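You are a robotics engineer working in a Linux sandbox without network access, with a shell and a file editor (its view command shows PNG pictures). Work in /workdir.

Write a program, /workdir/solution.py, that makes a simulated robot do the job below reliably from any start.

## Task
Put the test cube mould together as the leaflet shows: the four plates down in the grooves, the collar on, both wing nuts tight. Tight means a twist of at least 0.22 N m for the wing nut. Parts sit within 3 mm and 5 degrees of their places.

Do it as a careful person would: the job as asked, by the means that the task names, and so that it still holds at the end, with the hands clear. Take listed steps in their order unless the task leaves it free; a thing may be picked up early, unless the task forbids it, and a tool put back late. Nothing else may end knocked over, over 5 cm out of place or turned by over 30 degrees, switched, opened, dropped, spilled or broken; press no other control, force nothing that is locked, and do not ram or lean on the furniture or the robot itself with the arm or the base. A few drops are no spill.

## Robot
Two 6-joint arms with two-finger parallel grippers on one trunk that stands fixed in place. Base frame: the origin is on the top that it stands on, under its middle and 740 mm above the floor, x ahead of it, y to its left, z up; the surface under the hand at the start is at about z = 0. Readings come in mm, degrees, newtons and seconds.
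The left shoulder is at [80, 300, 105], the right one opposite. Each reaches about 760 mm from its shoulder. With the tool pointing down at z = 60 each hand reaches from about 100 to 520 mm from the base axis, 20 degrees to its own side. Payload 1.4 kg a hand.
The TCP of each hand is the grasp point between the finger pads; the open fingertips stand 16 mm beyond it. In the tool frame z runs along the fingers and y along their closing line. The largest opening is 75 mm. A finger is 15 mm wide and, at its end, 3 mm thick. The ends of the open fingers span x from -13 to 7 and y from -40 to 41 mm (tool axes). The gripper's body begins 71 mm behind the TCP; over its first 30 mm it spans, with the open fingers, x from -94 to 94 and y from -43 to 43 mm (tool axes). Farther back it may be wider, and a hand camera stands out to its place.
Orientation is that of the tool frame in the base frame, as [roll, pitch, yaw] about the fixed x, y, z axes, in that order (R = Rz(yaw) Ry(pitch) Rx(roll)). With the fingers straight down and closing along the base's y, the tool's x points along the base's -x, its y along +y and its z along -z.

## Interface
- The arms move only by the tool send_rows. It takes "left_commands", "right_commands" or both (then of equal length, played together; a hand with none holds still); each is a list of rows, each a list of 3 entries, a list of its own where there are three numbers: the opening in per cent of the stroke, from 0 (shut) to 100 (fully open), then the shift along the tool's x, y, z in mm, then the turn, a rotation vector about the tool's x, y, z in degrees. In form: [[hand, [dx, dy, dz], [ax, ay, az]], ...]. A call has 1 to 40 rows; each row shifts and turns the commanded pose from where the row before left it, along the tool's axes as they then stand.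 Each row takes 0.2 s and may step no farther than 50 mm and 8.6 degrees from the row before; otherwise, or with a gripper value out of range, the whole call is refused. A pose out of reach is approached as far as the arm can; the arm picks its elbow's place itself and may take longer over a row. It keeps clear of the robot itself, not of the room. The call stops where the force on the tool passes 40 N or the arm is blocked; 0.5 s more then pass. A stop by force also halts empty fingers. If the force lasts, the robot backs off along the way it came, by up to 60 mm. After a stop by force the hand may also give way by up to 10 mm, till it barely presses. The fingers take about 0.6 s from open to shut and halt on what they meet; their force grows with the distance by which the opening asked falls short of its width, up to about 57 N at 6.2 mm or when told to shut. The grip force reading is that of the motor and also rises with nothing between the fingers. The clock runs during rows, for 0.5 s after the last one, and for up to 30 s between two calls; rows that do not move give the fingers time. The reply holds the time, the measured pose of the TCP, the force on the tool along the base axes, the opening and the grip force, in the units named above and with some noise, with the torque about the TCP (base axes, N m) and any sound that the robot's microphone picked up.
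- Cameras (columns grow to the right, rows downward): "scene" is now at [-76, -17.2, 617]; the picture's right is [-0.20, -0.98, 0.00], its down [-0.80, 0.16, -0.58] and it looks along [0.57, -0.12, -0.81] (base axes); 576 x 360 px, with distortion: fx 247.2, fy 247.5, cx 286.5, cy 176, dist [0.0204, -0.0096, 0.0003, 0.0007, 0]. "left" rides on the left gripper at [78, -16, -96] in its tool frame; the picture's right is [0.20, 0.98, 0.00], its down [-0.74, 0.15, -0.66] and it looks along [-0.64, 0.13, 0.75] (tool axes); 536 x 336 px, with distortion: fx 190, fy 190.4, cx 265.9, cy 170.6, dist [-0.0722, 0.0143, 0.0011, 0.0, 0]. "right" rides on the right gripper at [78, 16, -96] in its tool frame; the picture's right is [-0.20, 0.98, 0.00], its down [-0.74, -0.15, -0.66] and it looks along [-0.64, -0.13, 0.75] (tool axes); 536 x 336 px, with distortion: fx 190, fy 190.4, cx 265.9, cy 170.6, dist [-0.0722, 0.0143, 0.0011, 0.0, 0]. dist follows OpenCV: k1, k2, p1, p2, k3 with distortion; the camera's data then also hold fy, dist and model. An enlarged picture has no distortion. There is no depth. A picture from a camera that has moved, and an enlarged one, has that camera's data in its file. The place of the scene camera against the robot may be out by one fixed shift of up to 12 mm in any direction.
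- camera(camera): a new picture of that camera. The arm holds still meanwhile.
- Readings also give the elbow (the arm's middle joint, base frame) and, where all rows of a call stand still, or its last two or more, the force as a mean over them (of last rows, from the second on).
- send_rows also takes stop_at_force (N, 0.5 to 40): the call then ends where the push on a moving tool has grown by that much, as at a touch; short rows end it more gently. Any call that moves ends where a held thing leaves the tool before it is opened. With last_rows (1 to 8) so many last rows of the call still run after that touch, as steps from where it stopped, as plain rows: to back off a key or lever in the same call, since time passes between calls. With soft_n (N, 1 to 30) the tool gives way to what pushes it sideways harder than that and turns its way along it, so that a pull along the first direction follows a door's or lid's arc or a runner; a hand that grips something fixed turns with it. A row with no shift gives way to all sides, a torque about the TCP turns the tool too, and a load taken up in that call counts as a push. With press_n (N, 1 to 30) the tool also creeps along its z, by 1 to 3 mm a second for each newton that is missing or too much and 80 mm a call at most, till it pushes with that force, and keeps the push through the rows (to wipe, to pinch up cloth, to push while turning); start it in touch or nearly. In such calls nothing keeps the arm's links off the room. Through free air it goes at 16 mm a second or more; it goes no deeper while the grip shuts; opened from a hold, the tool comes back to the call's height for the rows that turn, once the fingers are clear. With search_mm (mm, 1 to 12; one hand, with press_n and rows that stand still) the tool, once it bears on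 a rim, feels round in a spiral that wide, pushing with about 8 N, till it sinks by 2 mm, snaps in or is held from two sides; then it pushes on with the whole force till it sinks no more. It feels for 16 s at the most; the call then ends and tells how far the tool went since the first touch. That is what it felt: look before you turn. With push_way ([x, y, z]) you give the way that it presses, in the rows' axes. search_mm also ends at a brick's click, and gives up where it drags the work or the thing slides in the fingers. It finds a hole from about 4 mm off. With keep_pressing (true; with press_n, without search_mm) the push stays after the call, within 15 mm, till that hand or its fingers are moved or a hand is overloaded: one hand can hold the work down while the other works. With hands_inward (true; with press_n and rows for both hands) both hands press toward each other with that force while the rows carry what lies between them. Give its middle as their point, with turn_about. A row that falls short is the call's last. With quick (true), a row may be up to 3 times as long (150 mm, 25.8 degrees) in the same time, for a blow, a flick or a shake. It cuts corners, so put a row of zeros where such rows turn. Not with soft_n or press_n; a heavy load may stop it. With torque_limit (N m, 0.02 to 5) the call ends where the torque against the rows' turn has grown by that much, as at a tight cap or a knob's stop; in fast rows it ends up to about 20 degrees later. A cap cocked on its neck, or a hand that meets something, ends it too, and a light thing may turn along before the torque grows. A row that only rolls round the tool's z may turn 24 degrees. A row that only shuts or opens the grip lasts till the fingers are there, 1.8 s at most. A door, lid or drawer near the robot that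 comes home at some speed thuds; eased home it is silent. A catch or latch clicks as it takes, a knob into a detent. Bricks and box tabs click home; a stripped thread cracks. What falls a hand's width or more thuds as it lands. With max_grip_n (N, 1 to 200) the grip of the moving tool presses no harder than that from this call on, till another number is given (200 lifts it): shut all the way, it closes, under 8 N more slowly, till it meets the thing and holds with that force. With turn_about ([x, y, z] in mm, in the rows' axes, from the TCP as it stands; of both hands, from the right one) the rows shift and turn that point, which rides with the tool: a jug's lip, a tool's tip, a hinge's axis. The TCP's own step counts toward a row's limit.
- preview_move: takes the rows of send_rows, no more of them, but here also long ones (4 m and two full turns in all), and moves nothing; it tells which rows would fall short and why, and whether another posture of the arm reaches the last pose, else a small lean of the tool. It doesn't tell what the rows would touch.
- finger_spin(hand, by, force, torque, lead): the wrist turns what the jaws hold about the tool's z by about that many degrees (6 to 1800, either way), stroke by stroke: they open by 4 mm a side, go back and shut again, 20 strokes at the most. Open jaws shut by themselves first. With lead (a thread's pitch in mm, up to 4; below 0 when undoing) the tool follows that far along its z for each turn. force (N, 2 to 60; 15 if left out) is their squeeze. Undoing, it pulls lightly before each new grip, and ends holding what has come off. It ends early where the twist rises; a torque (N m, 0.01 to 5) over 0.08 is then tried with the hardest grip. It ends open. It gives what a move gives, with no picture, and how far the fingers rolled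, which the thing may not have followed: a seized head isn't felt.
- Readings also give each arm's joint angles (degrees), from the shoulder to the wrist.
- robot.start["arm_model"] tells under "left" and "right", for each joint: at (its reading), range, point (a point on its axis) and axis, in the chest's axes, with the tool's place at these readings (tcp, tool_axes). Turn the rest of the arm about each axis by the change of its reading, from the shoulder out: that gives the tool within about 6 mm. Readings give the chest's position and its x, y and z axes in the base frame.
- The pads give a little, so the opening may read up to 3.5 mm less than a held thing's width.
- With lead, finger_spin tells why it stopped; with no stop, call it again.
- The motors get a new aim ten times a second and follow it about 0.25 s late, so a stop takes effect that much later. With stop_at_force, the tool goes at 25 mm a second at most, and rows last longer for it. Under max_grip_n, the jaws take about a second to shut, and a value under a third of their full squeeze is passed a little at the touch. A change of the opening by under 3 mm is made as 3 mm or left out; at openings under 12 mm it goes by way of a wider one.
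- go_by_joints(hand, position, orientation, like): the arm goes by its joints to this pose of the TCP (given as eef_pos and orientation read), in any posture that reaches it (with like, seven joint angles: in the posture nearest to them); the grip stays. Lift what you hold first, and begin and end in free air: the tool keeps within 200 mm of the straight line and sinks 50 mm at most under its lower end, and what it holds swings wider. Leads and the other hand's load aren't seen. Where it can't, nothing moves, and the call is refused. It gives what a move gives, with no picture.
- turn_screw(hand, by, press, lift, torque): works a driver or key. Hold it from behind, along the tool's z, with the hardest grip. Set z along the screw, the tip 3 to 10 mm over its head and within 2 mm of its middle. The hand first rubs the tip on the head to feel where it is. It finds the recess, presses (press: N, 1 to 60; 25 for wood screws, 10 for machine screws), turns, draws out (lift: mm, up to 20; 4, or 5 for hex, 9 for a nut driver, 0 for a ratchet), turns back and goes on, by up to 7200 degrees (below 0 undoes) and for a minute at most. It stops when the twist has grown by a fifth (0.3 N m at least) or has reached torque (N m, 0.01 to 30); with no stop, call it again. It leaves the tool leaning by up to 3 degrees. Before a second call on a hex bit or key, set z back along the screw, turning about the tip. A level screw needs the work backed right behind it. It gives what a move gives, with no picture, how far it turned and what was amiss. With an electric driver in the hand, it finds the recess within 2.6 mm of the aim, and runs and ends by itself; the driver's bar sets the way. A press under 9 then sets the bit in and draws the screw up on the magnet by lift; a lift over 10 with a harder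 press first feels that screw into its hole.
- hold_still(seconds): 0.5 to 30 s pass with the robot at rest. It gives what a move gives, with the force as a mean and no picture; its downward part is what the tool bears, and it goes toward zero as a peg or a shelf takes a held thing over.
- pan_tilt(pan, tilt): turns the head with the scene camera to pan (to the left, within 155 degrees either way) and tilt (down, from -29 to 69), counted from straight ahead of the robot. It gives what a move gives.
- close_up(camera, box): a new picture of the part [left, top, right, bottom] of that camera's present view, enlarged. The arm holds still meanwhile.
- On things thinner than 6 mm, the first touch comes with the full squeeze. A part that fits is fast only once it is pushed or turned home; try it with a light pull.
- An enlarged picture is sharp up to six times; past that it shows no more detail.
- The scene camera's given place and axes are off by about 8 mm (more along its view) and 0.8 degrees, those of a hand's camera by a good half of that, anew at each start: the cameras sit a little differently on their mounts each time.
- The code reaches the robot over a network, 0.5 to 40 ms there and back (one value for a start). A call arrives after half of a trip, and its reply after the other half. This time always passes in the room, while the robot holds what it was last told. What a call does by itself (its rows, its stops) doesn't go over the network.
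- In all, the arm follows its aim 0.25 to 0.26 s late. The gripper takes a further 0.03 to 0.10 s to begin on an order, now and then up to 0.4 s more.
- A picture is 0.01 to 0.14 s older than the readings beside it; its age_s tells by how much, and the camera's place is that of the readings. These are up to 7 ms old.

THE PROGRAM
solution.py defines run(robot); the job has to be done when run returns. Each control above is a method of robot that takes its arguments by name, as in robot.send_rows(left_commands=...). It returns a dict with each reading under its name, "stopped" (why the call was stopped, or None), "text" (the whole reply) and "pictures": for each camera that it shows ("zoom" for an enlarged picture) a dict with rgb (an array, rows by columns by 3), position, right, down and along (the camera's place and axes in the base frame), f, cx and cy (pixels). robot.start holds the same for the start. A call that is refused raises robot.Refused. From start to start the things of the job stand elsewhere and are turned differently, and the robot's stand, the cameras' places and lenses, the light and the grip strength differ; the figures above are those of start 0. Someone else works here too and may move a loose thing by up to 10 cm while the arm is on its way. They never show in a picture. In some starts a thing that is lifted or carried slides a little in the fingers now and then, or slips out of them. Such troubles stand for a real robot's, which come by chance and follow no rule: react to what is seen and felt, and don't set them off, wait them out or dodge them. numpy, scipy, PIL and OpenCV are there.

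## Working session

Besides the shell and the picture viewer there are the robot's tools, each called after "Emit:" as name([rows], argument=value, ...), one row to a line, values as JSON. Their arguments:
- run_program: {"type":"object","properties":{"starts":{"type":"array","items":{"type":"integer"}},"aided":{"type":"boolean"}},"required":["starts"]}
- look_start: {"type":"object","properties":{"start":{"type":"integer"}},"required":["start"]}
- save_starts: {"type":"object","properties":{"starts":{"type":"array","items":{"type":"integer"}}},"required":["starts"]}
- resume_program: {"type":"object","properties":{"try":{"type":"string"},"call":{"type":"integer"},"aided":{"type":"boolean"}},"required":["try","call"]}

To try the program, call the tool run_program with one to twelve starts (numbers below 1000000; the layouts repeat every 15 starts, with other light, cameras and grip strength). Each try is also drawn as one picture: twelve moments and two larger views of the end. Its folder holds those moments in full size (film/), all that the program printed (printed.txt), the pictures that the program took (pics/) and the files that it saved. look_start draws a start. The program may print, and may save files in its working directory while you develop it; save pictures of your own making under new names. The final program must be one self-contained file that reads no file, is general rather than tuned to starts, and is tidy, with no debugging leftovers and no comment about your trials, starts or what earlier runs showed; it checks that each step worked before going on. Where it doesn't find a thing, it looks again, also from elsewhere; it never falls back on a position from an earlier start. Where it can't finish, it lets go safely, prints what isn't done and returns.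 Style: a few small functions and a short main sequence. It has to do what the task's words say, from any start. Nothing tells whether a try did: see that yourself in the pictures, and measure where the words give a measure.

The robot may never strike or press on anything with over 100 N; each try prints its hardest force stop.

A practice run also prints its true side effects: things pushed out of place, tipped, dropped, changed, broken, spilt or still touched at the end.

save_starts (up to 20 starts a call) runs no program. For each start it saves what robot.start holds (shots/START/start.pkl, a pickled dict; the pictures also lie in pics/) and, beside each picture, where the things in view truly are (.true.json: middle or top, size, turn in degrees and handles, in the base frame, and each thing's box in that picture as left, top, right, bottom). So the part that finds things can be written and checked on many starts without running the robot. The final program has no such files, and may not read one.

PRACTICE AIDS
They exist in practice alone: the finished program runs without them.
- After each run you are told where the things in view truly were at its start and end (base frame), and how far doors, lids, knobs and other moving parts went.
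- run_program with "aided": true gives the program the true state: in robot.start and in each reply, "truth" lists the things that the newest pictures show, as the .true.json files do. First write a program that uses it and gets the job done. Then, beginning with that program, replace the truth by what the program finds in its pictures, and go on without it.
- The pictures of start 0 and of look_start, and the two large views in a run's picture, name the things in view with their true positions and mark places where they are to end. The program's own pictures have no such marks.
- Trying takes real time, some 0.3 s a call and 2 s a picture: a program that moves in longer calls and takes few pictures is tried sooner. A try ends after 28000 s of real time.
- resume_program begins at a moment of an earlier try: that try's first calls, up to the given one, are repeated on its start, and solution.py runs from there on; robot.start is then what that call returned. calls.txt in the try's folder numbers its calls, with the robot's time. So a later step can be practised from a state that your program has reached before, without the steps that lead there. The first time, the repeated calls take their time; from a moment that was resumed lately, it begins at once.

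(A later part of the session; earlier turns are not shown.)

```bash
cd /workdir && cat src/p5*.py src/p6*.py
```

```text
# ---------------------------------------------------------------- one arm

def camera_pose(picture):
    return pose(picture['position'], Rotation.from_matrix(np.c_[picture['right'], picture['down'], picture['along']]).as_matrix())


class Arm:
    """An arm with its gripper and camera. Postures and poses are the true ones, unless they are called read."""
    # The calibration: offsets of the six joints, sag of shoulder and elbow, tilt of the camera,
    # height of the stand, and further offsets of the joints that hold only near the present posture.
    LOCAL = np.array([.15, .15, .2, .25, .25, .25])
    UNCERTAINTY = np.r_[[2.5] * 6, .5, .5, .5, .5, .5, 2, LOCAL]
    FRICTION = np.array([.05, .2, .05, .3, .4, .5])  # how far each joint trails its aim

    def __init__(self, robot, hand):
        self.robot, self.hand, self.calibration = robot, hand, np.zeros(18)
        self.take(robot.start)
        self.lens = robot.start['pictures'][hand]
        self.mount, self.mount_error = inv(self.read_pose) @ camera_pose(self.lens), np.zeros(3)
        self.aim, self.in_step, self.opening = self.read_pose, False, 75
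        self.bias, self.friction, self.way = np.zeros(6), self.FRICTION.copy(), np.zeros(6)
        self.held = self.grasp = self.hold = None  # the thing in the fingers, how it was taken, and its pose in the tool frame
        self.slipped = None  # the thing that has just left them

    def take(self, reply):
        position, orientation, self.joints, self.width, torque = (
            reply[f'{self.hand}_{name}'] for name in ('eef_pos', 'orientation', 'joint angles', 'grip_width', 'ft_torque'))
        self.read_pose = pose(position, Rotation.from_euler('xyz', orientation, degrees=True).as_matrix())
        self.twist, self.stopped = torque[2], reply.get('stopped')

    def adjust(self, step):
        self.calibration += step

    def offsets(self, q, change=0):
        c = self.calibration + change
        upper, fore = np.sin(np.radians([q[..., 1], q[..., 1] + q[..., 2] - 14]))
        return c[:6] + c[12:] + np.multiply.outer(c[6] * (upper + .7 * fore), np.eye(6)[1]) + np.multiply.outer(c[7] * fore, np.eye(6)[2])

    def posture(self, change=0):
        q = inverse(self.hand, self.read_pose)
        return q + self.offsets(q, change)

    def tool(self, q=None, change=0):
        return shift(z=(self.calibration + change)[11]) @ forward(self.hand, self.posture(change) if q is None else q)

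    def eye(self, change=0, q=None):
        tilt = pose(TOUCH) @ turn(*(self.calibration + change)[8:11]) @ pose(-TOUCH)
        return self.tool(q, change) @ tilt @ pose(self.mount_error) @ self.mount

    def solve(self, T):
        return inverse(self.hand, shift(z=-self.calibration[11]) @ T)

    def slack(self, q):
        """How far the postures are from the nearest joint limit or the stretched elbow; negative beyond."""
        read = q - self.offsets(q)
        return np.nan_to_num(np.minimum(np.minimum(read - LOW, HIGH - read).min(-1), (read[..., 2] - 28) / 3), nan=-99)

    def shapes(self):
        frames = links(self.hand, self.posture())
        return [(hand_shape(round(self.width)), frames[6]), (UPPER_ARM, frames[1]), (FOREARM, frames[2])]

    def send(self, aims, rest=2, **options):
        """Sends read poses as rows, then some rows of rest. Tells whether they all ran."""
        rows, last = [], self.aim
        for aim in list(aims) + list(aims[-1:] or [last]) * rest:
            move = difference(aim, last, last[:3, 3])
            shares = np.linspace(0, 1, int(max(norm(move[:3]) / 48, norm(move[3:]) / 8.4)) + 2)[1:]
            for via in [nudge(last, share * move, last[:3, 3]) for share in shares]:
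                step, last = inv(last) @ via, via
                rows.append((via, [self.opening / .75, step[:3, 3].tolist(), rotvec(step).tolist()]))
        for k in range(0, len(rows), 40):
            vias, commands = zip(*rows[k:k + 40])
            reply = self.robot.send_rows(**{self.hand + '_commands': list(commands)}, **options)
            self.take(reply)
            fell_short = 'out of reach' in reply['text']
            self.aim = self.read_pose if self.stopped or fell_short else vias[-1]
            self.in_step &= not fell_short
            if self.held and (self.width < self.grasp.width / 2 or 'left the tool' in str(self.stopped)):
                self.slipped, self.held = self.held, None
                raise Trouble(f'the {self.slipped.kind.name} slipped out of the fingers')
            if fell_short:
                raise Trouble(f'the {self.hand} arm fell short of its aim')
            if self.stopped:
                return False
        return True

    def get_in_step(self):
        """Makes the commanded pose, which the rows count from, a known one."""
        orientation = Rotation.from_matrix(self.aim[:3, :3]).as_euler('xyz', degrees=True)
        self.take(self.robot.go_by_joints(hand=self.hand, position=self.aim[:3, 3].tolist(), orientation=orientation.tolist(), like=self.joints))
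        self.in_step = True

    def follow(self, postures, **options):
        """Goes through the postures, leading each joint by its friction."""
        last, aims = self.posture(), []
        for q in postures:
            moves = np.abs(q - last) > .03 + .25 * self.FRICTION
            self.way, last = np.where(moves, np.sign(q - last), self.way), np.where(moves, q, last)
            aim = q - self.offsets(q) + self.bias + self.way * self.friction
            aims.append(forward(self.hand, np.clip(aim, LOW + .2, HIGH - .2)))
        return self.send(aims, **options)

    def learn_lead(self, start, goal):
        """Takes what a move through free air fell short into the lead of the joints."""
        miss = np.clip(goal - self.posture(), -2, 2)
        self.bias += miss * np.where(np.abs(miss) > .5, .8, .5)
        if np.abs(goal - start).max() < 5:
            self.friction = np.clip(self.friction + .2 * miss.clip(-.4, .4) * self.way, 0, 1)

    def swing(self, corners):
        """Goes by straight joint moves from posture to posture."""
        if not self.in_step:
            self.get_in_step()
        start, postures = self.posture(), []
        for a, b in zip([start] + corners, corners):
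            T = forward(self.hand, np.linspace(a, b, 11))
            count = max(norm(np.diff(T[:, :3, 3], axis=0), axis=1).sum() / 30, np.abs(b - a).sum() / 6)
            postures += list(np.linspace(a, b, int(count) + 2)[1:]) + [b]
        if not self.follow(postures):
            raise Trouble(f'the {self.hand} arm was stopped on its way')
        self.learn_lead(start, corners[-1])

    def line(self, T, step=6, **options):
        """Moves the tool straight to a pose, by so many mm or degrees a row. Tells whether it got there unstopped."""
        start = self.tool()
        touch = apply(start, TOUCH)
        move = difference(T, start, touch)
        shares = np.linspace(0, 1, int(max(norm(move[:3]), norm(move[3:])) / step) + 2)[1:]
        postures = self.solve(np.array([nudge(start, share * move, touch) for share in shares]))
        if self.slack(postures[-1]) < -1 or np.isnan(postures).any():
            raise Trouble(f'the {self.hand} arm cannot reach that far')
        return self.follow(postures, **options)

    def settle(self, T, within=.6, tries=5):
        """Brings the tool exactly to a pose in free air."""
        for _ in range(tries):
            start = self.posture()
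            miss = difference(T, self.tool(), apply(T, TOUCH))
            if norm(miss[:3]) < within and norm(miss[3:]) < within / 2:
                break
            if not self.line(T, stop_at_force=25) if norm(miss[:3]) > 8 else not self.line(T):
                raise Trouble(f'the {self.hand} hand met something')
            self.learn_lead(start, self.solve(T))

    def grip(self, opening):
        self.opening = opening
        self.send([], 3)

    def picture(self, points=None, margin=0):
        """A picture of the points with a margin in mm around them, or of all that the camera sees."""
        size = np.array(self.lens['rgb'].shape[1::-1])
        box = np.r_[0, 0, size]
        if points is not None:
            X = apply(inv(self.eye()), points)
            rays = X[:, :2] / np.maximum(X[:, 2:], 1)
            squared = np.minimum((rays**2).sum(1, keepdims=True), 3)
            k1, k2 = self.lens['dist'][:2]
            pixels = rays * (1 + k1 * squared + k2 * squared**2) * self.lens['f'] + (self.lens['cx'], self.lens['cy'])
            pixels, per_mm = pixels.clip(0, size), self.lens['f'] / max(X[:, 2].mean(), 50)
            half = (np.ptp(pixels, axis=0) / 2 + margin * per_mm) / size
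            half = np.clip(max(*half, per_mm / 6), 1 / 12, .5) * size
            centre = np.clip((pixels.min(0) + pixels.max(0)) / 2, half, size - half)
            box = np.r_[centre - half, centre + half]
        return self.robot.close_up(camera=self.hand, box=[int(round(b)) for b in box])['pictures']['zoom']

    def view(self, own, points=None, margin=0):
        picture = self.picture(points, margin)
        self.read_pose = camera_pose(picture) @ inv(self.mount)
        return View(picture, self.eye(), own)

    def find_fingers(self):
        """Measures where the camera sits against the open fingers."""
        jaws = Shape([s for k, s in enumerate(finger_solids(self.width)) if k % 3 < 2], spacing=1)
        view = View(self.picture(apply(self.tool(), jaws.corners[jaws.corners[:, 2] > -20]), 8), self.mount)
        fit = best_fit(view, jaws, [], [np.eye(4)], spread_of((6, 6, 6, .2, .2, .2)))
        if fit.score > .2:
            self.mount_error = -fit.drift[:3]
        return fit.score > .2


# ---------------------------------------------------------------- keeping clear

def box(low, high, T=np.eye(4), radius=0):
    """An obstacle: the pose that leads into its frame, its half sizes, and the radius by which it is rounded."""
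    low, high = np.array(low, float), np.array(high, float)
    return np.float32(inv(T @ pose((low + high) / 2))), np.float32((high - low) / 2), radius


def boxes_of(shape, T):
    return [box(s.min((0, 1)), s.max((0, 1)), T) for s in shape.solids]


def arm_boxes(hand, q):
    frames = links(hand, q)
    return [box((0, 0, 0), (0, 0, 264), frames[1], 50), box((0, 0, 10), (245, 0, 60), frames[2], 45),
            box((0, 0, -74), (45, 0, 0), frames[3], 40), box((-80, -35, -150), (90, 35, -5), frames[6], 25)]


def leaflet_boxes(T):
    """Its sloping front, its inside, and the wall behind it."""
    return [box((-210, 0, 0), (210, 30, 305), T @ shift(y=-96) @ turn(x=-29.5), 8), box((-210, 0, 0), (210, 96, 170), T, 8),
            box((-2000, 100, -100), (2000, 900, 1500), T)]


TRUNK_BOXES = [box((0, 0, 0), (0, 0, 25), radius=55), box((0, 0, 0), (0, 0, 640), turn(y=-10), 32),
               box((-130, -20, 590), (-60, 20, 640), radius=50)] + [box((20, y - 105, 0), (100, y + 105, 6)) for y in (-300, 300)]


def balls(points, radius):
    return np.c_[points, np.full(len(points), radius)]


ARM_BALLS = {1: balls(grid([0], [0], [90, 150, 210, 264]), 50), 2: balls(grid([40, 95, 150, 200, 245], [0], [50]), 45),
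             3: balls([(0, 0, -40), (45, 0, -74)], 38)}


@lru_cache(None)
def hand_balls(hand, opening):
    """Balls (x, y, z, radius) in the tool frame that stand for the gripper and its camera."""
    parts = [balls([(85, -16 * MIRROR[hand], -105)], 31), balls([(45, 0, -130), (0, 0, -135)], 24),
             balls(grid([-44], [0], [-130, -170]), 38), balls(grid([-66, -22], [-22, 22], [-98]), 28)]
    for z, back, out, radius in ((14.5, -5, 1.5, 1.6), (7, -12, 2.4, 2.2), (-2, -20, 3.3, 2.9), (-12, -29, 4.3, 3.6),
                                 (-23, -39, 7, 5.5), (-36, -54, 10, 7.5), (-58, -94, 14, 11)):
        parts.append(balls(grid(np.linspace(back + radius, 7 - radius, 3 + (z < 0)), np.array([-1, 1]) * (opening / 2 + out), [z]), radius))
    return np.concatenate(parts)


def held_balls(shape, hold):
    cells = np.unique(np.round(shape.points / 10), axis=0, return_index=True)[1]
    return balls(apply(hold, shape.points[cells]), 2)


def distance(points, obstacle):
    into, half, radius = obstacle
    beyond = np.abs(points @ into[:3, :3].T + into[:3, 3]) - half
    return np.sqrt(np.square(np.maximum(beyond, 0)).sum(-1)) + np.minimum(beyond.max(-1), 0) - radius


def clearance(hand, q, tool_balls, obstacles, skim=False, enough=30):
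    """How far the arm, in each of the postures, keeps from the obstacles, from itself and from the bench.

    With skim, the fingers may come as near to the bench as they like.
    """
    frames = links(hand, q)
    groups = [(frames[6], tool_balls)] + [(frames[j], b) for j, b in ARM_BALLS.items()]
    points, radii = np.float32(np.concatenate([apply(T, b[:, :3]) for T, b in groups], 1)), np.concatenate([b[:, 3] for _, b in groups])
    count = len(tool_balls)
    gaps = points[..., 2] - radii
    gaps = np.minimum(np.where(skim & (radii < 12) & (gaps > -1), enough, gaps), enough)
    pedestal = box((0, 0, 0), (0, 0, 105), shift(60, 300 * MIRROR[hand]), 52)
    own = np.minimum(distance(points[:, :count], pedestal),
                     distance(apply(inv(frames[1]), points[:, :count]), box((0, 0, 0), (0, 0, 264), radius=50)))
    gaps[:, :count] = np.minimum(gaps[:, :count], own - radii[:count])
    centres = points[:, :count].mean(1, keepdims=True)
    sizes = (norm(points[:, :count] - centres, axis=2) + radii[:count]).max(1)
    for obstacle in obstacles:
        near = distance(centres[:, 0], obstacle) < sizes + enough
        gaps[near, :count] = np.minimum(gaps[near, :count], distance(points[near, :count], obstacle) - radii[:count])
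        gaps[:, count:] = np.minimum(gaps[:, count:], distance(points[:, count:], obstacle) - radii[count:])
    return gaps.min(1)


def raised(arm, T, height):
    """The posture with the tool higher up than T, leaning outward no more than it has to; None if there is none."""
    T = shift(z=height) @ T
    outward = np.arctan2(T[1, 3] - 300 * MIRROR[arm.hand], T[0, 3] - 60)
    leans = [np.r_[0, 0, 0, np.sin(outward) * a, -np.cos(outward) * a, 0] for a in range(0, 70, 3)]
    postures = arm.solve(np.array([nudge(T, lean, T[:3, 3]) for lean in leans]))
    good = np.flatnonzero(arm.slack(postures) > 1.5)
    return postures[good[0]] if len(good) else None


def route(arm, goal, gaps, margin=28):
    """Postures that lead the arm to the goal by straight joint moves; gaps gives the clearance of postures.

    The way keeps the margin, but for its ends, from which it draws away, and for going straight up or down there.
    """
    ends, chance = np.array([arm.posture(), goal]), np.random.default_rng(0)
    lifts = [(q, end) for end in (0, 1) for height in (0, 15, 35, 60, 100, 150, 220)
             for q in [raised(arm, arm.tool(ends[end]), height) if height else ends[end]] if q is not None]
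    around, columns = (np.array(column) for column in zip(*lifts))
    tips, at_ends = arm.tool(ends)[:, :3, 3], gaps(ends)
    last = list(columns).index(1)

    def free(q, rate):
        away = norm(arm.tool(q)[:, None, :3, 3] - tips, axis=2)
        return gaps(q) >= np.minimum((at_ends - 2.5 + rate * away).min(1), margin)

    for count, rate in ((0, .3), (150, .3), (150, .1), (500, .03)):
        a, b = around[chance.integers(len(around), size=(2, count))]
        extra = a + (b - a) * chance.random((count, 1)) + chance.normal(size=(count, 6)) * chance.uniform(3, 40, (count, 1))
        extra = extra[arm.slack(extra) > 1]
        nodes = np.concatenate([around, extra[free(extra, rate)] if len(extra) else extra])
        lengths = norm((nodes[:, None] - nodes) * (7, 7, 6, 4, 3, 2), axis=2) + 40
        checked = set()
        for _ in range(400):
            total, before = dijkstra(lengths, indices=last, return_predecessors=True)
            if total[0] > 1e8:
                break
            path = [0]
            while path[-1] != last:
                path.append(before[path[-1]])
            for i, j in zip(path, path[1:]):
                upright = max(i, j) < len(around) and columns[i] == columns[j]
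                if (i, j) not in checked and not free(np.linspace(nodes[i], nodes[j], int(lengths[i, j] / 8)), 0 if upright else rate).all():
                    lengths[i, j] = lengths[j, i] = 1e9
                    break
                checked.add((i, j))
            else:
                return list(nodes[path[1:]])
    raise Trouble(f'the {arm.hand} arm finds no free way')
```

```bash
cd /workdir && cat src/p7*.py
```

```text
# ---------------------------------------------------------------- the bench: looking and getting about

def lookout(swing, way=1):
    """A high posture in which the hand camera looks straight down."""
    return np.array([swing, -15, 85, 80, 90 - 33 * way, 103 * way], float)


PARKED = lookout(-35)
LOOKOUTS = [lookout(-27), lookout(35), lookout(27, -1), lookout(-85), lookout(-30, -1), lookout(80, -1), lookout(-140), lookout(-90, -1)]


def notches(view, T, others):
    """How much more the top of a side looks notched toward its +y than toward its -y."""
    points = apply(T, [(x + dx, y, 49.8) for x in GROOVES for y in (3, -3) for dx in (-7, 0, 7)])
    pixels = view.project(points)
    shows = (view.frames(pixels) & unhidden(points, view.T[:3, 3], view.own + others)).reshape(4, 6).all(1)
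    tones = view.sample(view.tone, pixels[None]).reshape(4, 2, 3, 3)
    contrast = norm(tones[:, :, 1] - tones[:, :, ::2].mean(2), axis=2)
    return (contrast[:, 0] - contrast[:, 1]).clip(-.4, .4)[shows].sum()


class Bench:
    """The arms, the things whose places are known, and those that are still to be found."""

    def __init__(self, robot):
        self.arms = [Arm(robot, hand) for hand in MIRROR]
        self.things, self.lost = [], [Thing(kind) for kind in KINDS for _ in range(kind.count)]
        self.mould, self.estimate, self.wood = self.lost[0], Estimate(), {}
        self.chance, self.ground = np.random.default_rng(0), None
        for arm in self.arms:
            self.estimate.reset(arm, np.diag(arm.UNCERTAINTY**2))

    def all(self, kind):
        return [thing for thing in self.things if thing.kind is kind]

    def other(self, arm):
        return self.arms[arm is self.arms[0]]

    def add(self, thing, across, yaw):
        self.things.append(thing)
        self.estimate.reset(thing, thing.resting(across, yaw))

    def lose(self, thing):
        self.things.remove(thing)
        self.lost.append(thing)
        thing.place = None

    def obstacles(self, *without):
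        things = [thing for thing in self.things if thing not in without]
        return TRUNK_BOXES + [b for t in things for b in (leaflet_boxes(t.T) if t.kind is LEAFLET else boxes_of(t.shape, t.T))]

    def gaps(self, arm):
        """A function that gives the clearance of the arm and of what it holds, for postures."""
        other = self.other(arm)
        obstacles = self.obstacles() + arm_boxes(other.hand, other.posture())
        tool_balls = hand_balls(arm.hand, round(arm.width))
        if arm.held:
            tool_balls = np.r_[tool_balls, held_balls(arm.held.shape, arm.hold)]
        return lambda q: clearance(arm.hand, q, tool_balls, obstacles)

    def travel(self, arm, goal):
        arm.swing(route(arm, goal, self.gaps(arm)))

    def park(self, arm):
        if np.abs(arm.posture() - PARKED).max() > 12:
            self.travel(arm, PARKED)

    def view(self, arm, points=None, margin=0):
        self.estimate.fade(arm)
        return arm.view(arm.shapes() + self.other(arm).shapes() + [(TRUNK, np.eye(4))], points, margin)

    def cover(self, arm, but):
        """What may hide a thing, other than the robot."""
        held = [(arm.held.shape, arm.tool() @ arm.hold)] if arm.held and arm.held is not but else []
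        return held + [(thing.shape, thing.T) for thing in self.things if thing is not but]

    def match(self, arm, thing, view, hints=(), least=.3):
        """The fit of a thing in the view; None if it is not there."""
        guesses = [thing.T] + [nudge(thing.T, np.array([0, 0, 0, 0, 0, 180]), thing.middle)] * (not thing.sure)
        fit = best_fit(view, thing.shape, self.cover(arm, thing), guesses, self.estimate.expect(arm, thing)[1], hints)
        return fit if fit.score > least and fit.surprise < 45 else None

    def learn(self, arm, thing, view, fit):
        thing.T, thing.sure = fit.guess, True
        self.estimate.absorb(arm, thing, fit)
        if thing.kind is SIDE:
            thing.evidence += notches(view, fit.T, self.cover(arm, thing))
            if thing.evidence < 0:
                thing.T, thing.evidence = thing.T @ HALF_TURN, -thing.evidence

    def look(self, arm, thing, hint=None, least=.3):
        """Measures a thing in a close-up. Tells whether it is there."""
        margin = 8 + 3 * np.sqrt(np.diag(self.estimate.expect(arm, thing)[1])[:3].max())
        view = self.view(arm, apply(thing.T if hint is None else hint, thing.shape.points), min(margin, 25))
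        fit = self.match(arm, thing, view, [] if hint is None else [hint], least)
        if fit:
            self.learn(arm, thing, view, fit)
        return bool(fit)

    def check(self, arm, thing):
        """Measures a thing anew, and gives up the move if it is not as it was."""
        before = thing.T
        if not self.look(arm, thing):
            self.estimate.reset(thing, thing.resting(6, 4 + 6 * thing.kind.wobble))
            if not self.look(arm, thing, least=.5):
                self.lose(thing)
                raise Trouble(f'the {thing.kind.name} is not where it was')
        if norm(rotvec(inv(before) @ thing.T)) > 90:
            raise Trouble(f'the {thing.kind.name} stands the other way round')

    @staticmethod
    def in_sight(view, shape, T, others=()):
        """The share of a shape's edges that lie in the picture and that neither the robot nor the others hide."""
        facing = shape.visible(apply(inv(T), view.T[:3, 3]))
        return len(seen_edges(view, shape, T, list(others))) / max(len(facing), 1)

    def candidates(self, arm, view, kind, centre, reach):
        """The poses in which the colours of the view suggest a thing of this kind, the likeliest first."""
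        tone = wood_tone(view)
        self.wood[arm] = self.wood.get(arm, (5, .5, .1)) if tone is None else tone
        images = colours(view, self.wood[arm])
        found = [f for p in kind.patterns for f in p.spot(view, images[p.colour], centre, reach)]
        return [T for _, T in sorted(found, key=lambda f: -f[0]) if self.in_sight(view, kind.shape, T) > .35]

    def is_taken(self, arm, kind, T):
        """Whether a thing at this pose would be one that is known already, or out of all reach."""
        at = apply(T, kind.shape.middle)
        for thing in self.things:
            leeway = 2 * np.sqrt(np.diag(self.estimate.expect(arm, thing)[1])[:2].max())
            if thing.kind is kind and norm(at - thing.middle) < 25 + leeway:
                return True
            if min(distance(at, b) for b in boxes_of(RACK_BODY if thing.kind is RACK else thing.shape, thing.T)) < 3:
                return True
        return norm((at[0] - 60, abs(at[1]) - 300)) > (900 if kind is LEAFLET else 700)

    def examine(self, arm, thing, T):
        """Takes a close look whether a lost thing is at about this pose, and if so counts it among the known ones."""
        before, thing.T, thing.sure, thing.evidence = thing.T, T, False, 0
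        self.estimate.reset(thing, thing.resting(12, 4 + 3 * thing.kind.wobble))
        view = self.view(arm, apply(T, thing.shape.corners), 25)
        fit = self.match(arm, thing, view, least=.5)
        if not fit or self.is_taken(arm, thing.kind, fit.T) or self.in_sight(view, thing.shape, fit.T, self.cover(arm, thing)) < .35:
            thing.T = before
            return
        self.lost.remove(thing)
        self.things.append(thing)
        self.learn(arm, thing, view, fit)

    def scan(self, arm):
        """Looks from where the arm stands at the big things that are known, then for those that are lost."""
        view = self.view(arm)
        for thing in self.all(BASE) + self.all(COLLAR):
            if self.in_sight(view, thing.shape, thing.T) > .5:
                for T in self.candidates(arm, view, thing.kind, thing.middle, 100)[:1]:
                    self.look(arm, thing, min((T, T @ HALF_TURN), key=lambda way: norm(rotvec(inv(way) @ thing.T))), .5)
        for kind in (BASE, COLLAR, RACK, SIDE, PLATE, NUT, LEAFLET):
            if any(thing.kind is kind for thing in self.lost):
                spots = [T for T in self.candidates(arm, view, kind, view.T[:3, 3], 620) if not self.is_taken(arm, kind, T)]
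                for T in spots[:4]:
                    wanted = [thing for thing in self.lost if thing.kind is kind]
                    if wanted and not self.is_taken(arm, kind, T):
                        self.examine(arm, wanted[0], T)

    def seek(self, stops, least=0):
        """Scans from one lookout after the other, at least so many, till nothing is lost."""
        for count, (arm, q) in enumerate(stops):
            if count >= least and not self.lost:
                break
            if self.visit(arm, q):
                self.scan(arm)
        self.lost = [thing for thing in self.lost if thing.kind is not LEAFLET]
        if self.lost:
            raise Trouble('not found: ' + ', '.join(thing.kind.name for thing in self.lost))

    def find_again(self):
        """Looks for what is lost, first from the lookouts that are nearest to where it was."""
        stops = [(arm, q + self.chance.uniform(-6, 6) * np.eye(6)[0]) for arm in self.arms for q in LOOKOUTS]
        place = self.lost[0].middle[:2]
        self.seek(sorted(stops, key=lambda stop: norm(apply(stop[0].eye(q=stop[1]), (0, -60, 450))[:2] - place)))

    def survey(self):
        """Gets the arms ready and finds all the things."""
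        for arm in self.arms:
            arm.swing([np.r_[arm.posture()[0], PARKED[1:4], arm.posture()[4:]], LOOKOUTS[0]])
            if not any(arm.find_fingers() for _ in range(3)):
                raise Trouble(f'the {arm.hand} camera does not make out its fingers')
            arm.grip(0)
        self.seek([(arm, q + turned * np.eye(6)[0]) for turned in (0, 20) for q in LOOKOUTS for arm in self.arms], 4)
        rack, = self.all(RACK)
        rack.shape = RACK_BODY
        for slot in RACK_SLOTS:
            self.add(Thing(PLATE, rack.T @ slot), 3, 2)
        self.ground = Delaunay([(60, -300), (60, 300)] + [thing.middle[:2] for thing in self.things])

    def visit(self, arm, q):
        """Takes the arm to a lookout, unless that is too near to something."""
        if clearance(arm.hand, q[None], hand_balls(arm.hand, 0), self.obstacles(), enough=60)[0] < 40:
            return False
        self.park(self.other(arm))
        self.travel(arm, q)
        return True
```

```bash
cd /workdir && cat src/p8*.py
```

```text
# ---------------------------------------------------------------- choosing how to take a part

HOVER = 14  # the room that a hand or a part keeps before it goes down
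RELAY = 5   # the cost of setting a part down on the way
SWAY = 1.8  # how far a part is swayed to find its way in


def posture_costs(arm, poses, opening, obstacles, lift):
    """How awkward it is to have the tool at each of the poses, and lift higher; infinite where it cannot be."""
    low, high = arm.solve(poses), arm.solve(shift(z=lift) @ poses)
    slack = np.minimum(arm.slack(low), arm.slack(high))
    costs, good = np.full(len(poses), np.inf), slack > .5
    if good.any():
        gaps = clearance(arm.hand, np.r_[low[good], high[good]], hand_balls(arm.hand, opening), obstacles, True, 15).reshape(2, -1).min(0)
        costs[good] = np.where(gaps > 1, np.maximum(7 - slack[good], 0)**2 / 8 + np.maximum(10 - gaps, 0)**2 / 12, np.inf)
    return costs


def hold_costs(bench, thing, poses, lift=None):
    """The cost of holding the thing at each pose, for each arm and grasp."""
    obstacles = bench.obstacles(thing)
    return np.array([g.cost / 2 + posture_costs(arm, poses @ g.T, g.opening, obstacles, lift or thing.kind.depth + HOVER)
                     for arm in bench.arms for g in thing.kind.grasps])


def rest_poses(bench, thing, count=500):
    """Poses in which the thing could be set down, clear of all else and well within the bench top."""
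    spots = bench.chance.uniform(bench.ground.min_bound, bench.ground.max_bound, (20 * count, 2))
    rests = [pattern.rest for pattern in thing.kind.patterns]
    poses = np.array([shift(x, y) @ turn(z=bench.chance.uniform(0, 360)) @ rests[k % len(rests)]
                      for k, (x, y) in enumerate(spots[bench.ground.find_simplex(spots) >= 0])])
    points = np.float32(apply(poses, held_balls(thing.shape, np.eye(4))[:, :3]))
    for obstacle in bench.obstacles(thing) + [box((x, y, 0), (x, y, 105), radius=150) for x, y in ((60, -300), (0, 0), (60, 300))]:
        free = distance(points, obstacle).min(1) > 20
        poses, points = poses[free], points[free]
    return poses[:count]


def plan(bench, thing, goals, entry, relays):
    """The first move on the best way to one of the goals: its cost, arm, grasp, and which goal or else which rest."""
    holds = [(arm, grasp) for arm in bench.arms for grasp in thing.kind.grasps]
    take = hold_costs(bench, thing, thing.level[None])[:, 0] + 2 * thing.failures
    seat = hold_costs(bench, thing, goals, entry + HOVER) + [[0 if grasp.seats else np.inf] for _, grasp in holds]
    ends, targets = seat, list(range(len(goals)))
    if relays:
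        rests = rest_poses(bench, thing)
        costs, targets = hold_costs(bench, thing, rests), targets + list(rests)
        for _ in range(3):
            onward = (costs + ends.min(1, keepdims=True)).min(0) + RELAY
            ends = np.c_[seat, costs + onward]
    k, j = np.unravel_index((take[:, None] + ends).argmin(), ends.shape)
    return take[k] + ends[k, j], *holds[k], targets[j]


# ---------------------------------------------------------------- taking and setting down

def reach(bench, arm, T):
    q = arm.solve(T)
    if arm.slack(q) < 0:
        raise Trouble(f'the {arm.hand} arm cannot reach that far')
    bench.travel(arm, q)


def approach(bench, arm, thing, hover, length):
    """Brings the tool over a thing; hover gives the tool's pose from the thing's.

    On the way it looks from higher up, and from where the camera sees the near end of so long a part.
    """
    T = hover(thing.level)
    ahead = unit(T[:3, 0] * (1, 1, 0)) * max(length / 2 - 60, 0)
    views = [raised(arm, pose(share * ahead) @ T, 50) for share in (1, .6, 0)]
    gaps = bench.gaps(arm)
    for q in [q for q in views if q is not None and gaps(q[None])[0] > 12][:1]:
        bench.travel(arm, q)
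        bench.check(arm, thing)
    reach(bench, arm, hover(thing.level))
    bench.check(arm, thing)


def take_hold(arm, grasp, T, depth):
    """Goes down from above and shuts the fingers on a part at T. Tells whether they have it as they should."""
    goal = T @ grasp.T
    tips = apply(goal, hand_shape(grasp.opening).corners)[:, 2].min()
    arm.settle(shift(z=depth + 4) @ goal, 1.2)
    if arm.line(goal, stop_at_force=22):
        arm.settle(goal, 1, 2)
        if grasp.width == NUT_SPAN and tips < 6:  # a lying nut may have a wing on the bench
            arm.line(shift(z=-tips - 1) @ goal, 1)
        arm.grip(0)
    if arm.stopped or not -5 < arm.width - grasp.width < 1.5:
        back_off(arm, grasp.opening, shift(z=depth + HOVER) @ goal)
        return False
    return True


def pick(bench, arm, thing, grasp):
    bench.park(bench.other(arm))
    arm.grip(grasp.opening)
    up = shift(z=thing.kind.depth + HOVER)
    approach(bench, arm, thing, lambda T: up @ T @ grasp.T, thing.kind.length)
    if not take_hold(arm, grasp, thing.level, thing.kind.depth):
        raise Trouble(f'the {thing.kind.name} was not caught')
    bench.things.remove(thing)
    off = difference(inv(arm.tool()) @ thing.level, inv(grasp.T), TOUCH)
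    arm.held, arm.grasp, arm.hold = thing, grasp, nudge(inv(grasp.T), off * (1, 0, 1, 0, 1, 0), TOUCH)
    arm.line(up @ thing.level @ grasp.T)
    look_at_held(bench, arm)


def back_off(arm, opening, T):
    arm.grip(opening)
    arm.line(T)


def look_at_held(bench, arm, margin=12):
    """Measures how the part sits in the fingers, where it may have stayed or slid. Gives the view."""
    kind, loose = arm.held.kind, 1 + arm.held.kind.wobble
    view = bench.view(arm, apply(arm.tool() @ arm.hold, kind.shape.points), margin)
    tool = arm.tool()
    roll = spread_of((0, 0, 0, 0, 0, kind.roll), tool @ arm.hold)
    still, slid = (best_fit(view, kind.shape, bench.cover(arm, arm.held), [tool @ arm.hold], spread_of(sigmas, tool) + roll)
                   for sigmas in ((.5, .3, .5, .3 * loose, .6 * loose, .4 * loose), (4, .5, 4, .4 * loose, 4 * loose, .6 * loose)))
    fit = slid if slid.score > still.score + .04 or still.surprise > 30 else still
    if fit.score < .3:
        raise Trouble(f'the {kind.name} does not show in the fingers')
    arm.hold = inv(tool) @ fit.T
    return view


def release(bench, arm, T):
    """Lets go of the part, which should then rest at T, lifts the hand off it and looks at it."""
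    thing, arm.held = arm.held, None
    thing.T = T
    bench.add(thing, 1.5, 1 + thing.kind.wobble)
    back_off(arm, arm.grasp.opening, shift(z=thing.kind.depth + HOVER) @ arm.tool())
    bench.check(arm, thing)


def set_down(bench, arm, T):
    reach(bench, arm, shift(z=arm.held.kind.depth + HOVER) @ T @ inv(arm.hold))
    look_at_held(bench, arm)
    arm.settle(shift(z=5) @ T @ inv(arm.hold), 1)
    arm.line(shift(z=-2) @ T @ inv(arm.hold), 2)
    release(bench, arm, T)


def recover(bench):
    """Puts things right after a move that went wrong: finds what was lost, and sets down what is still held."""
    for arm in bench.arms:
        if arm.slipped:
            arm.slipped.T = arm.tool() @ arm.hold
            bench.lost.append(arm.slipped)
            arm.slipped = None
            arm.grip(arm.grasp.opening)
            arm.swing([q for q in [raised(arm, arm.tool(), 60)] if q is not None] or [arm.posture()])
    if bench.lost:
        bench.find_again()
    for arm in bench.arms:
        if arm.held:
            rests = rest_poses(bench, arm.held)
            costs = posture_costs(arm, rests @ inv(arm.hold), arm.grasp.opening, bench.obstacles(), arm.held.kind.depth + HOVER)
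            if np.isinf(costs).all():
                raise Trouble(f'no place found to set the {arm.held.kind.name} down')
            set_down(bench, arm, rests[(costs + norm(rests[:, :2, 3] - arm.tool()[:2, 3], axis=1) / 100).argmin()])


# ---------------------------------------------------------------- putting a part in its place

class Fitting:
    """How the parts of one kind go onto the mould.

    Each seat takes a part in so many ways round, and the part first meets the mould entry mm above its seat.
    """

    def __init__(self, kind, seats, ways, entry):
        self.kind, self.seats, self.entry = kind, seats, entry
        self.ways = [turn(z=360 * k / ways) for k in range(ways)]

    def astray(self, x, y, end, z=0):
        """The pose against its seat of a part that is shifted, and turned so far that its ends move by end."""
        return shift(x, y, z) @ turn(z=np.degrees(2 * end / self.kind.length))


def held_against(arm, seat):
    return inv(seat) @ arm.tool() @ arm.hold


def sight(bench, arm, place):
    """Measures the held part and the mould in one picture. Gives the pose in which the place shows there."""
    mould, view = bench.mould, look_at_held(bench, arm, 30)
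    spread = bench.estimate.expect(arm, mould)[1] + spread_of((1, 1, 1, .2, .2, .3))
    fit = best_fit(view, mould.shape, bench.cover(arm, mould), [mould.T], spread)
    if fit.score < .3:
        bench.check(arm, mould)
        return mould.T @ place
    return fit.T @ place


def correct_depth(arm, seat, height):
    """A picture hardly tells how far off a small part is. Corrects that by the height at which it bears on the mould."""
    now = held_against(arm, seat)
    ray, leeway = unit(now[:3, 3] - (inv(seat) @ arm.eye())[:3, 3]), 100 / arm.held.kind.length
    along = (height - now[2, 3]) * ray[2] * leeway**2 / ((ray[2] * leeway)**2 + .6**2)
    if abs(along) < 3 * leeway:
        arm.hold = inv(arm.tool()) @ seat @ pose(along * ray) @ now


def work_down(arm, fitting, seat, until):
    """Sways the held part and lowers it, a few mm at a time, till it is that low or sinks no more. Tells whether it is that low."""
    now, before = held_against(arm, seat)[2, 3], np.inf
    while until < now < before - 1:
        ways = [fitting.astray(SWAY * np.sin(6 * a) * np.cos(1.2 * a), SWAY * np.sin(6 * a) * np.sin(1.2 * a), SWAY / 2 * np.sin(4 * a), now - .6 * a)
                for a in np.linspace(0, 2 * np.pi, 37)[1:]]
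        arm.follow(arm.solve(seat @ ways @ inv(arm.hold)))
        before, now = now, held_against(arm, seat)[2, 3]
    return now <= until


def push_home(arm, fitting, seat):
    """Takes a part that has found its way in all the way down. Tells whether it got there."""
    now = held_against(arm, seat)
    seat = seat @ shift(*now[:2, 3]) @ turn(z=rotvec(now)[2])
    arm.line(seat @ shift(z=-2) @ inv(arm.hold), 3, stop_at_force=25)
    return work_down(arm, fitting, seat, 2)


def insert(bench, arm, fitting, place):
    """Lowers the held part into its place on the mould, aiming a little elsewhere after each miss."""
    mould, up = bench.mould, shift(z=fitting.entry + 4)
    approach(bench, arm, mould, lambda T: T @ place @ shift(z=fitting.entry + HOVER) @ inv(arm.hold), fitting.kind.length)
    look_at_held(bench, arm)
    for misses in range(12):
        arm.settle(mould.T @ place @ up @ inv(arm.hold), 1.2, 3)
        seat = sight(bench, arm, place) @ fitting.astray(*bench.chance.normal(size=3) * min(misses / 5, 1.2) * (1, 1, .5))
        arm.settle(seat @ shift(z=fitting.entry + 3) @ inv(arm.hold), .8, 2)
        if work_down(arm, fitting, seat, fitting.entry - 6) and fitting.entry and push_home(arm, fitting, seat):
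            return
        seen = sight(bench, arm, place)
        correct_depth(arm, seen, fitting.entry)
        if norm(held_against(arm, seen)[:3, 3] * (1, 1, .6)) < 1.5:
            return
        arm.line(shift(z=fitting.entry + 6 - held_against(arm, seat)[2, 3]) @ arm.tool(), 3)
        if misses % 3 == 2:
            bench.check(arm, mould)
    raise Trouble(f'the {fitting.kind.name} does not go in')


# ---------------------------------------------------------------- turning a nut

PITCH = 1.25
NUT_START = STUD_TOP - 1.5  # where a nut rests on the end of its stud
TIGHT = .35  # N m
NUT_LIFT = 24
TURNING_GRASPS = (grasps((0, 0, 17), 90, (0, -13, 13, -26, -39, -50), NUT_SPAN, 18)
                  + grasps((0, 0, 9), 0, (0, -13, 13, -26, -39, -50), 16, 18, .5))


def screwed(T, angles):
    return np.array([T @ shift(z=-PITCH * angle / 360) @ turn(z=-angle) for angle in angles])


def free_turn(arm, T, grasp, obstacles):
    """How far the arm can screw a nut down from T with this grasp."""
    angles = np.arange(0, 226, 7.5)
    poses = screwed(T, angles) @ grasp.T
    good = np.isfinite(posture_costs(arm, poses, grasp.opening, obstacles, NUT_LIFT)) & (arm.slack(arm.solve(poses)) > 2)
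    return angles[np.logical_and.accumulate(good)].max(initial=0)


def screw(arm, T, angle, step, limit):
    """Screws the gripped nut down from T. Tells how far it turned, and whether the twist ended that."""
    start = arm.tool()
    angles = np.linspace(0, angle, int(angle / step) + 2)[1:]
    free = arm.follow(arm.solve(screwed(T, angles) @ inv(T) @ start), torque_limit=limit)
    return (-rotvec(inv(T) @ arm.tool() @ inv(start) @ T)[2] + 45) % 360 - 45, not free


def on_stud(mould, nut, z):
    """The pose of a nut against the mould: turned as it was seen, but straight on its stud, at height z."""
    seen = inv(mould.T) @ nut.T
    return shift(np.sign(seen[0, 3]) * STUD_X, 0, z) @ turn(z=np.degrees(np.arctan2(seen[1, 0], seen[0, 0])))


def look_at_nut(bench, arm, nut):
    """Checks that a nut is on its stud, and about as far down as its turns tell."""
    mould = bench.mould
    bench.check(arm, mould)
    nut.T = mould.T @ nut.place
    bench.estimate.reset(nut, spread_of((.4, .4, 1.5, 1, 1, 15)))
    bench.check(arm, nut)
    off = (inv(mould.T @ nut.place) @ nut.T)[:3, 3]
    if norm(off[:2]) > 4:
        nut.place = None
        raise Trouble('the nut is off its stud')
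    nut.place = on_stud(mould, nut, min(nut.place[2, 3] + off[2] * (abs(off[2]) > 2.5), NUT_START))


def stroke(bench, nut, most, step):
    """Takes hold of a nut on its stud and turns it as far as one grip goes. Tells how far, and whether the twist ended that."""
    obstacles, T = bench.obstacles(nut), bench.mould.T @ nut.place
    options = [(min(free_turn(arm, T, grasp, obstacles), most), arm, grasp) for arm in bench.arms for grasp in TURNING_GRASPS]
    angle, arm, grasp = max(options, key=lambda o: o[0] * (1 - .15 * o[2].cost) * (1 - norm(o[1].tool()[:2, 3] - T[:2, 3]) / 2000))
    if not angle:
        raise Trouble('the nut is out of reach')
    bench.park(bench.other(arm))
    arm.grip(grasp.opening)
    reach(bench, arm, shift(z=NUT_LIFT) @ T @ grasp.T)
    look_at_nut(bench, arm, nut)
    T = bench.mould.T @ nut.place
    if not take_hold(arm, grasp, T, NUT_LIFT - 6):
        raise Trouble('the nut was not caught')
    try:
        turned, stuck = screw(arm, T, angle, step, TIGHT)
        nut.place = screwed(nut.place, [turned])[0]
    finally:
        back_off(arm, grasp.opening, shift(z=NUT_LIFT) @ arm.tool())
    return turned, stuck
```

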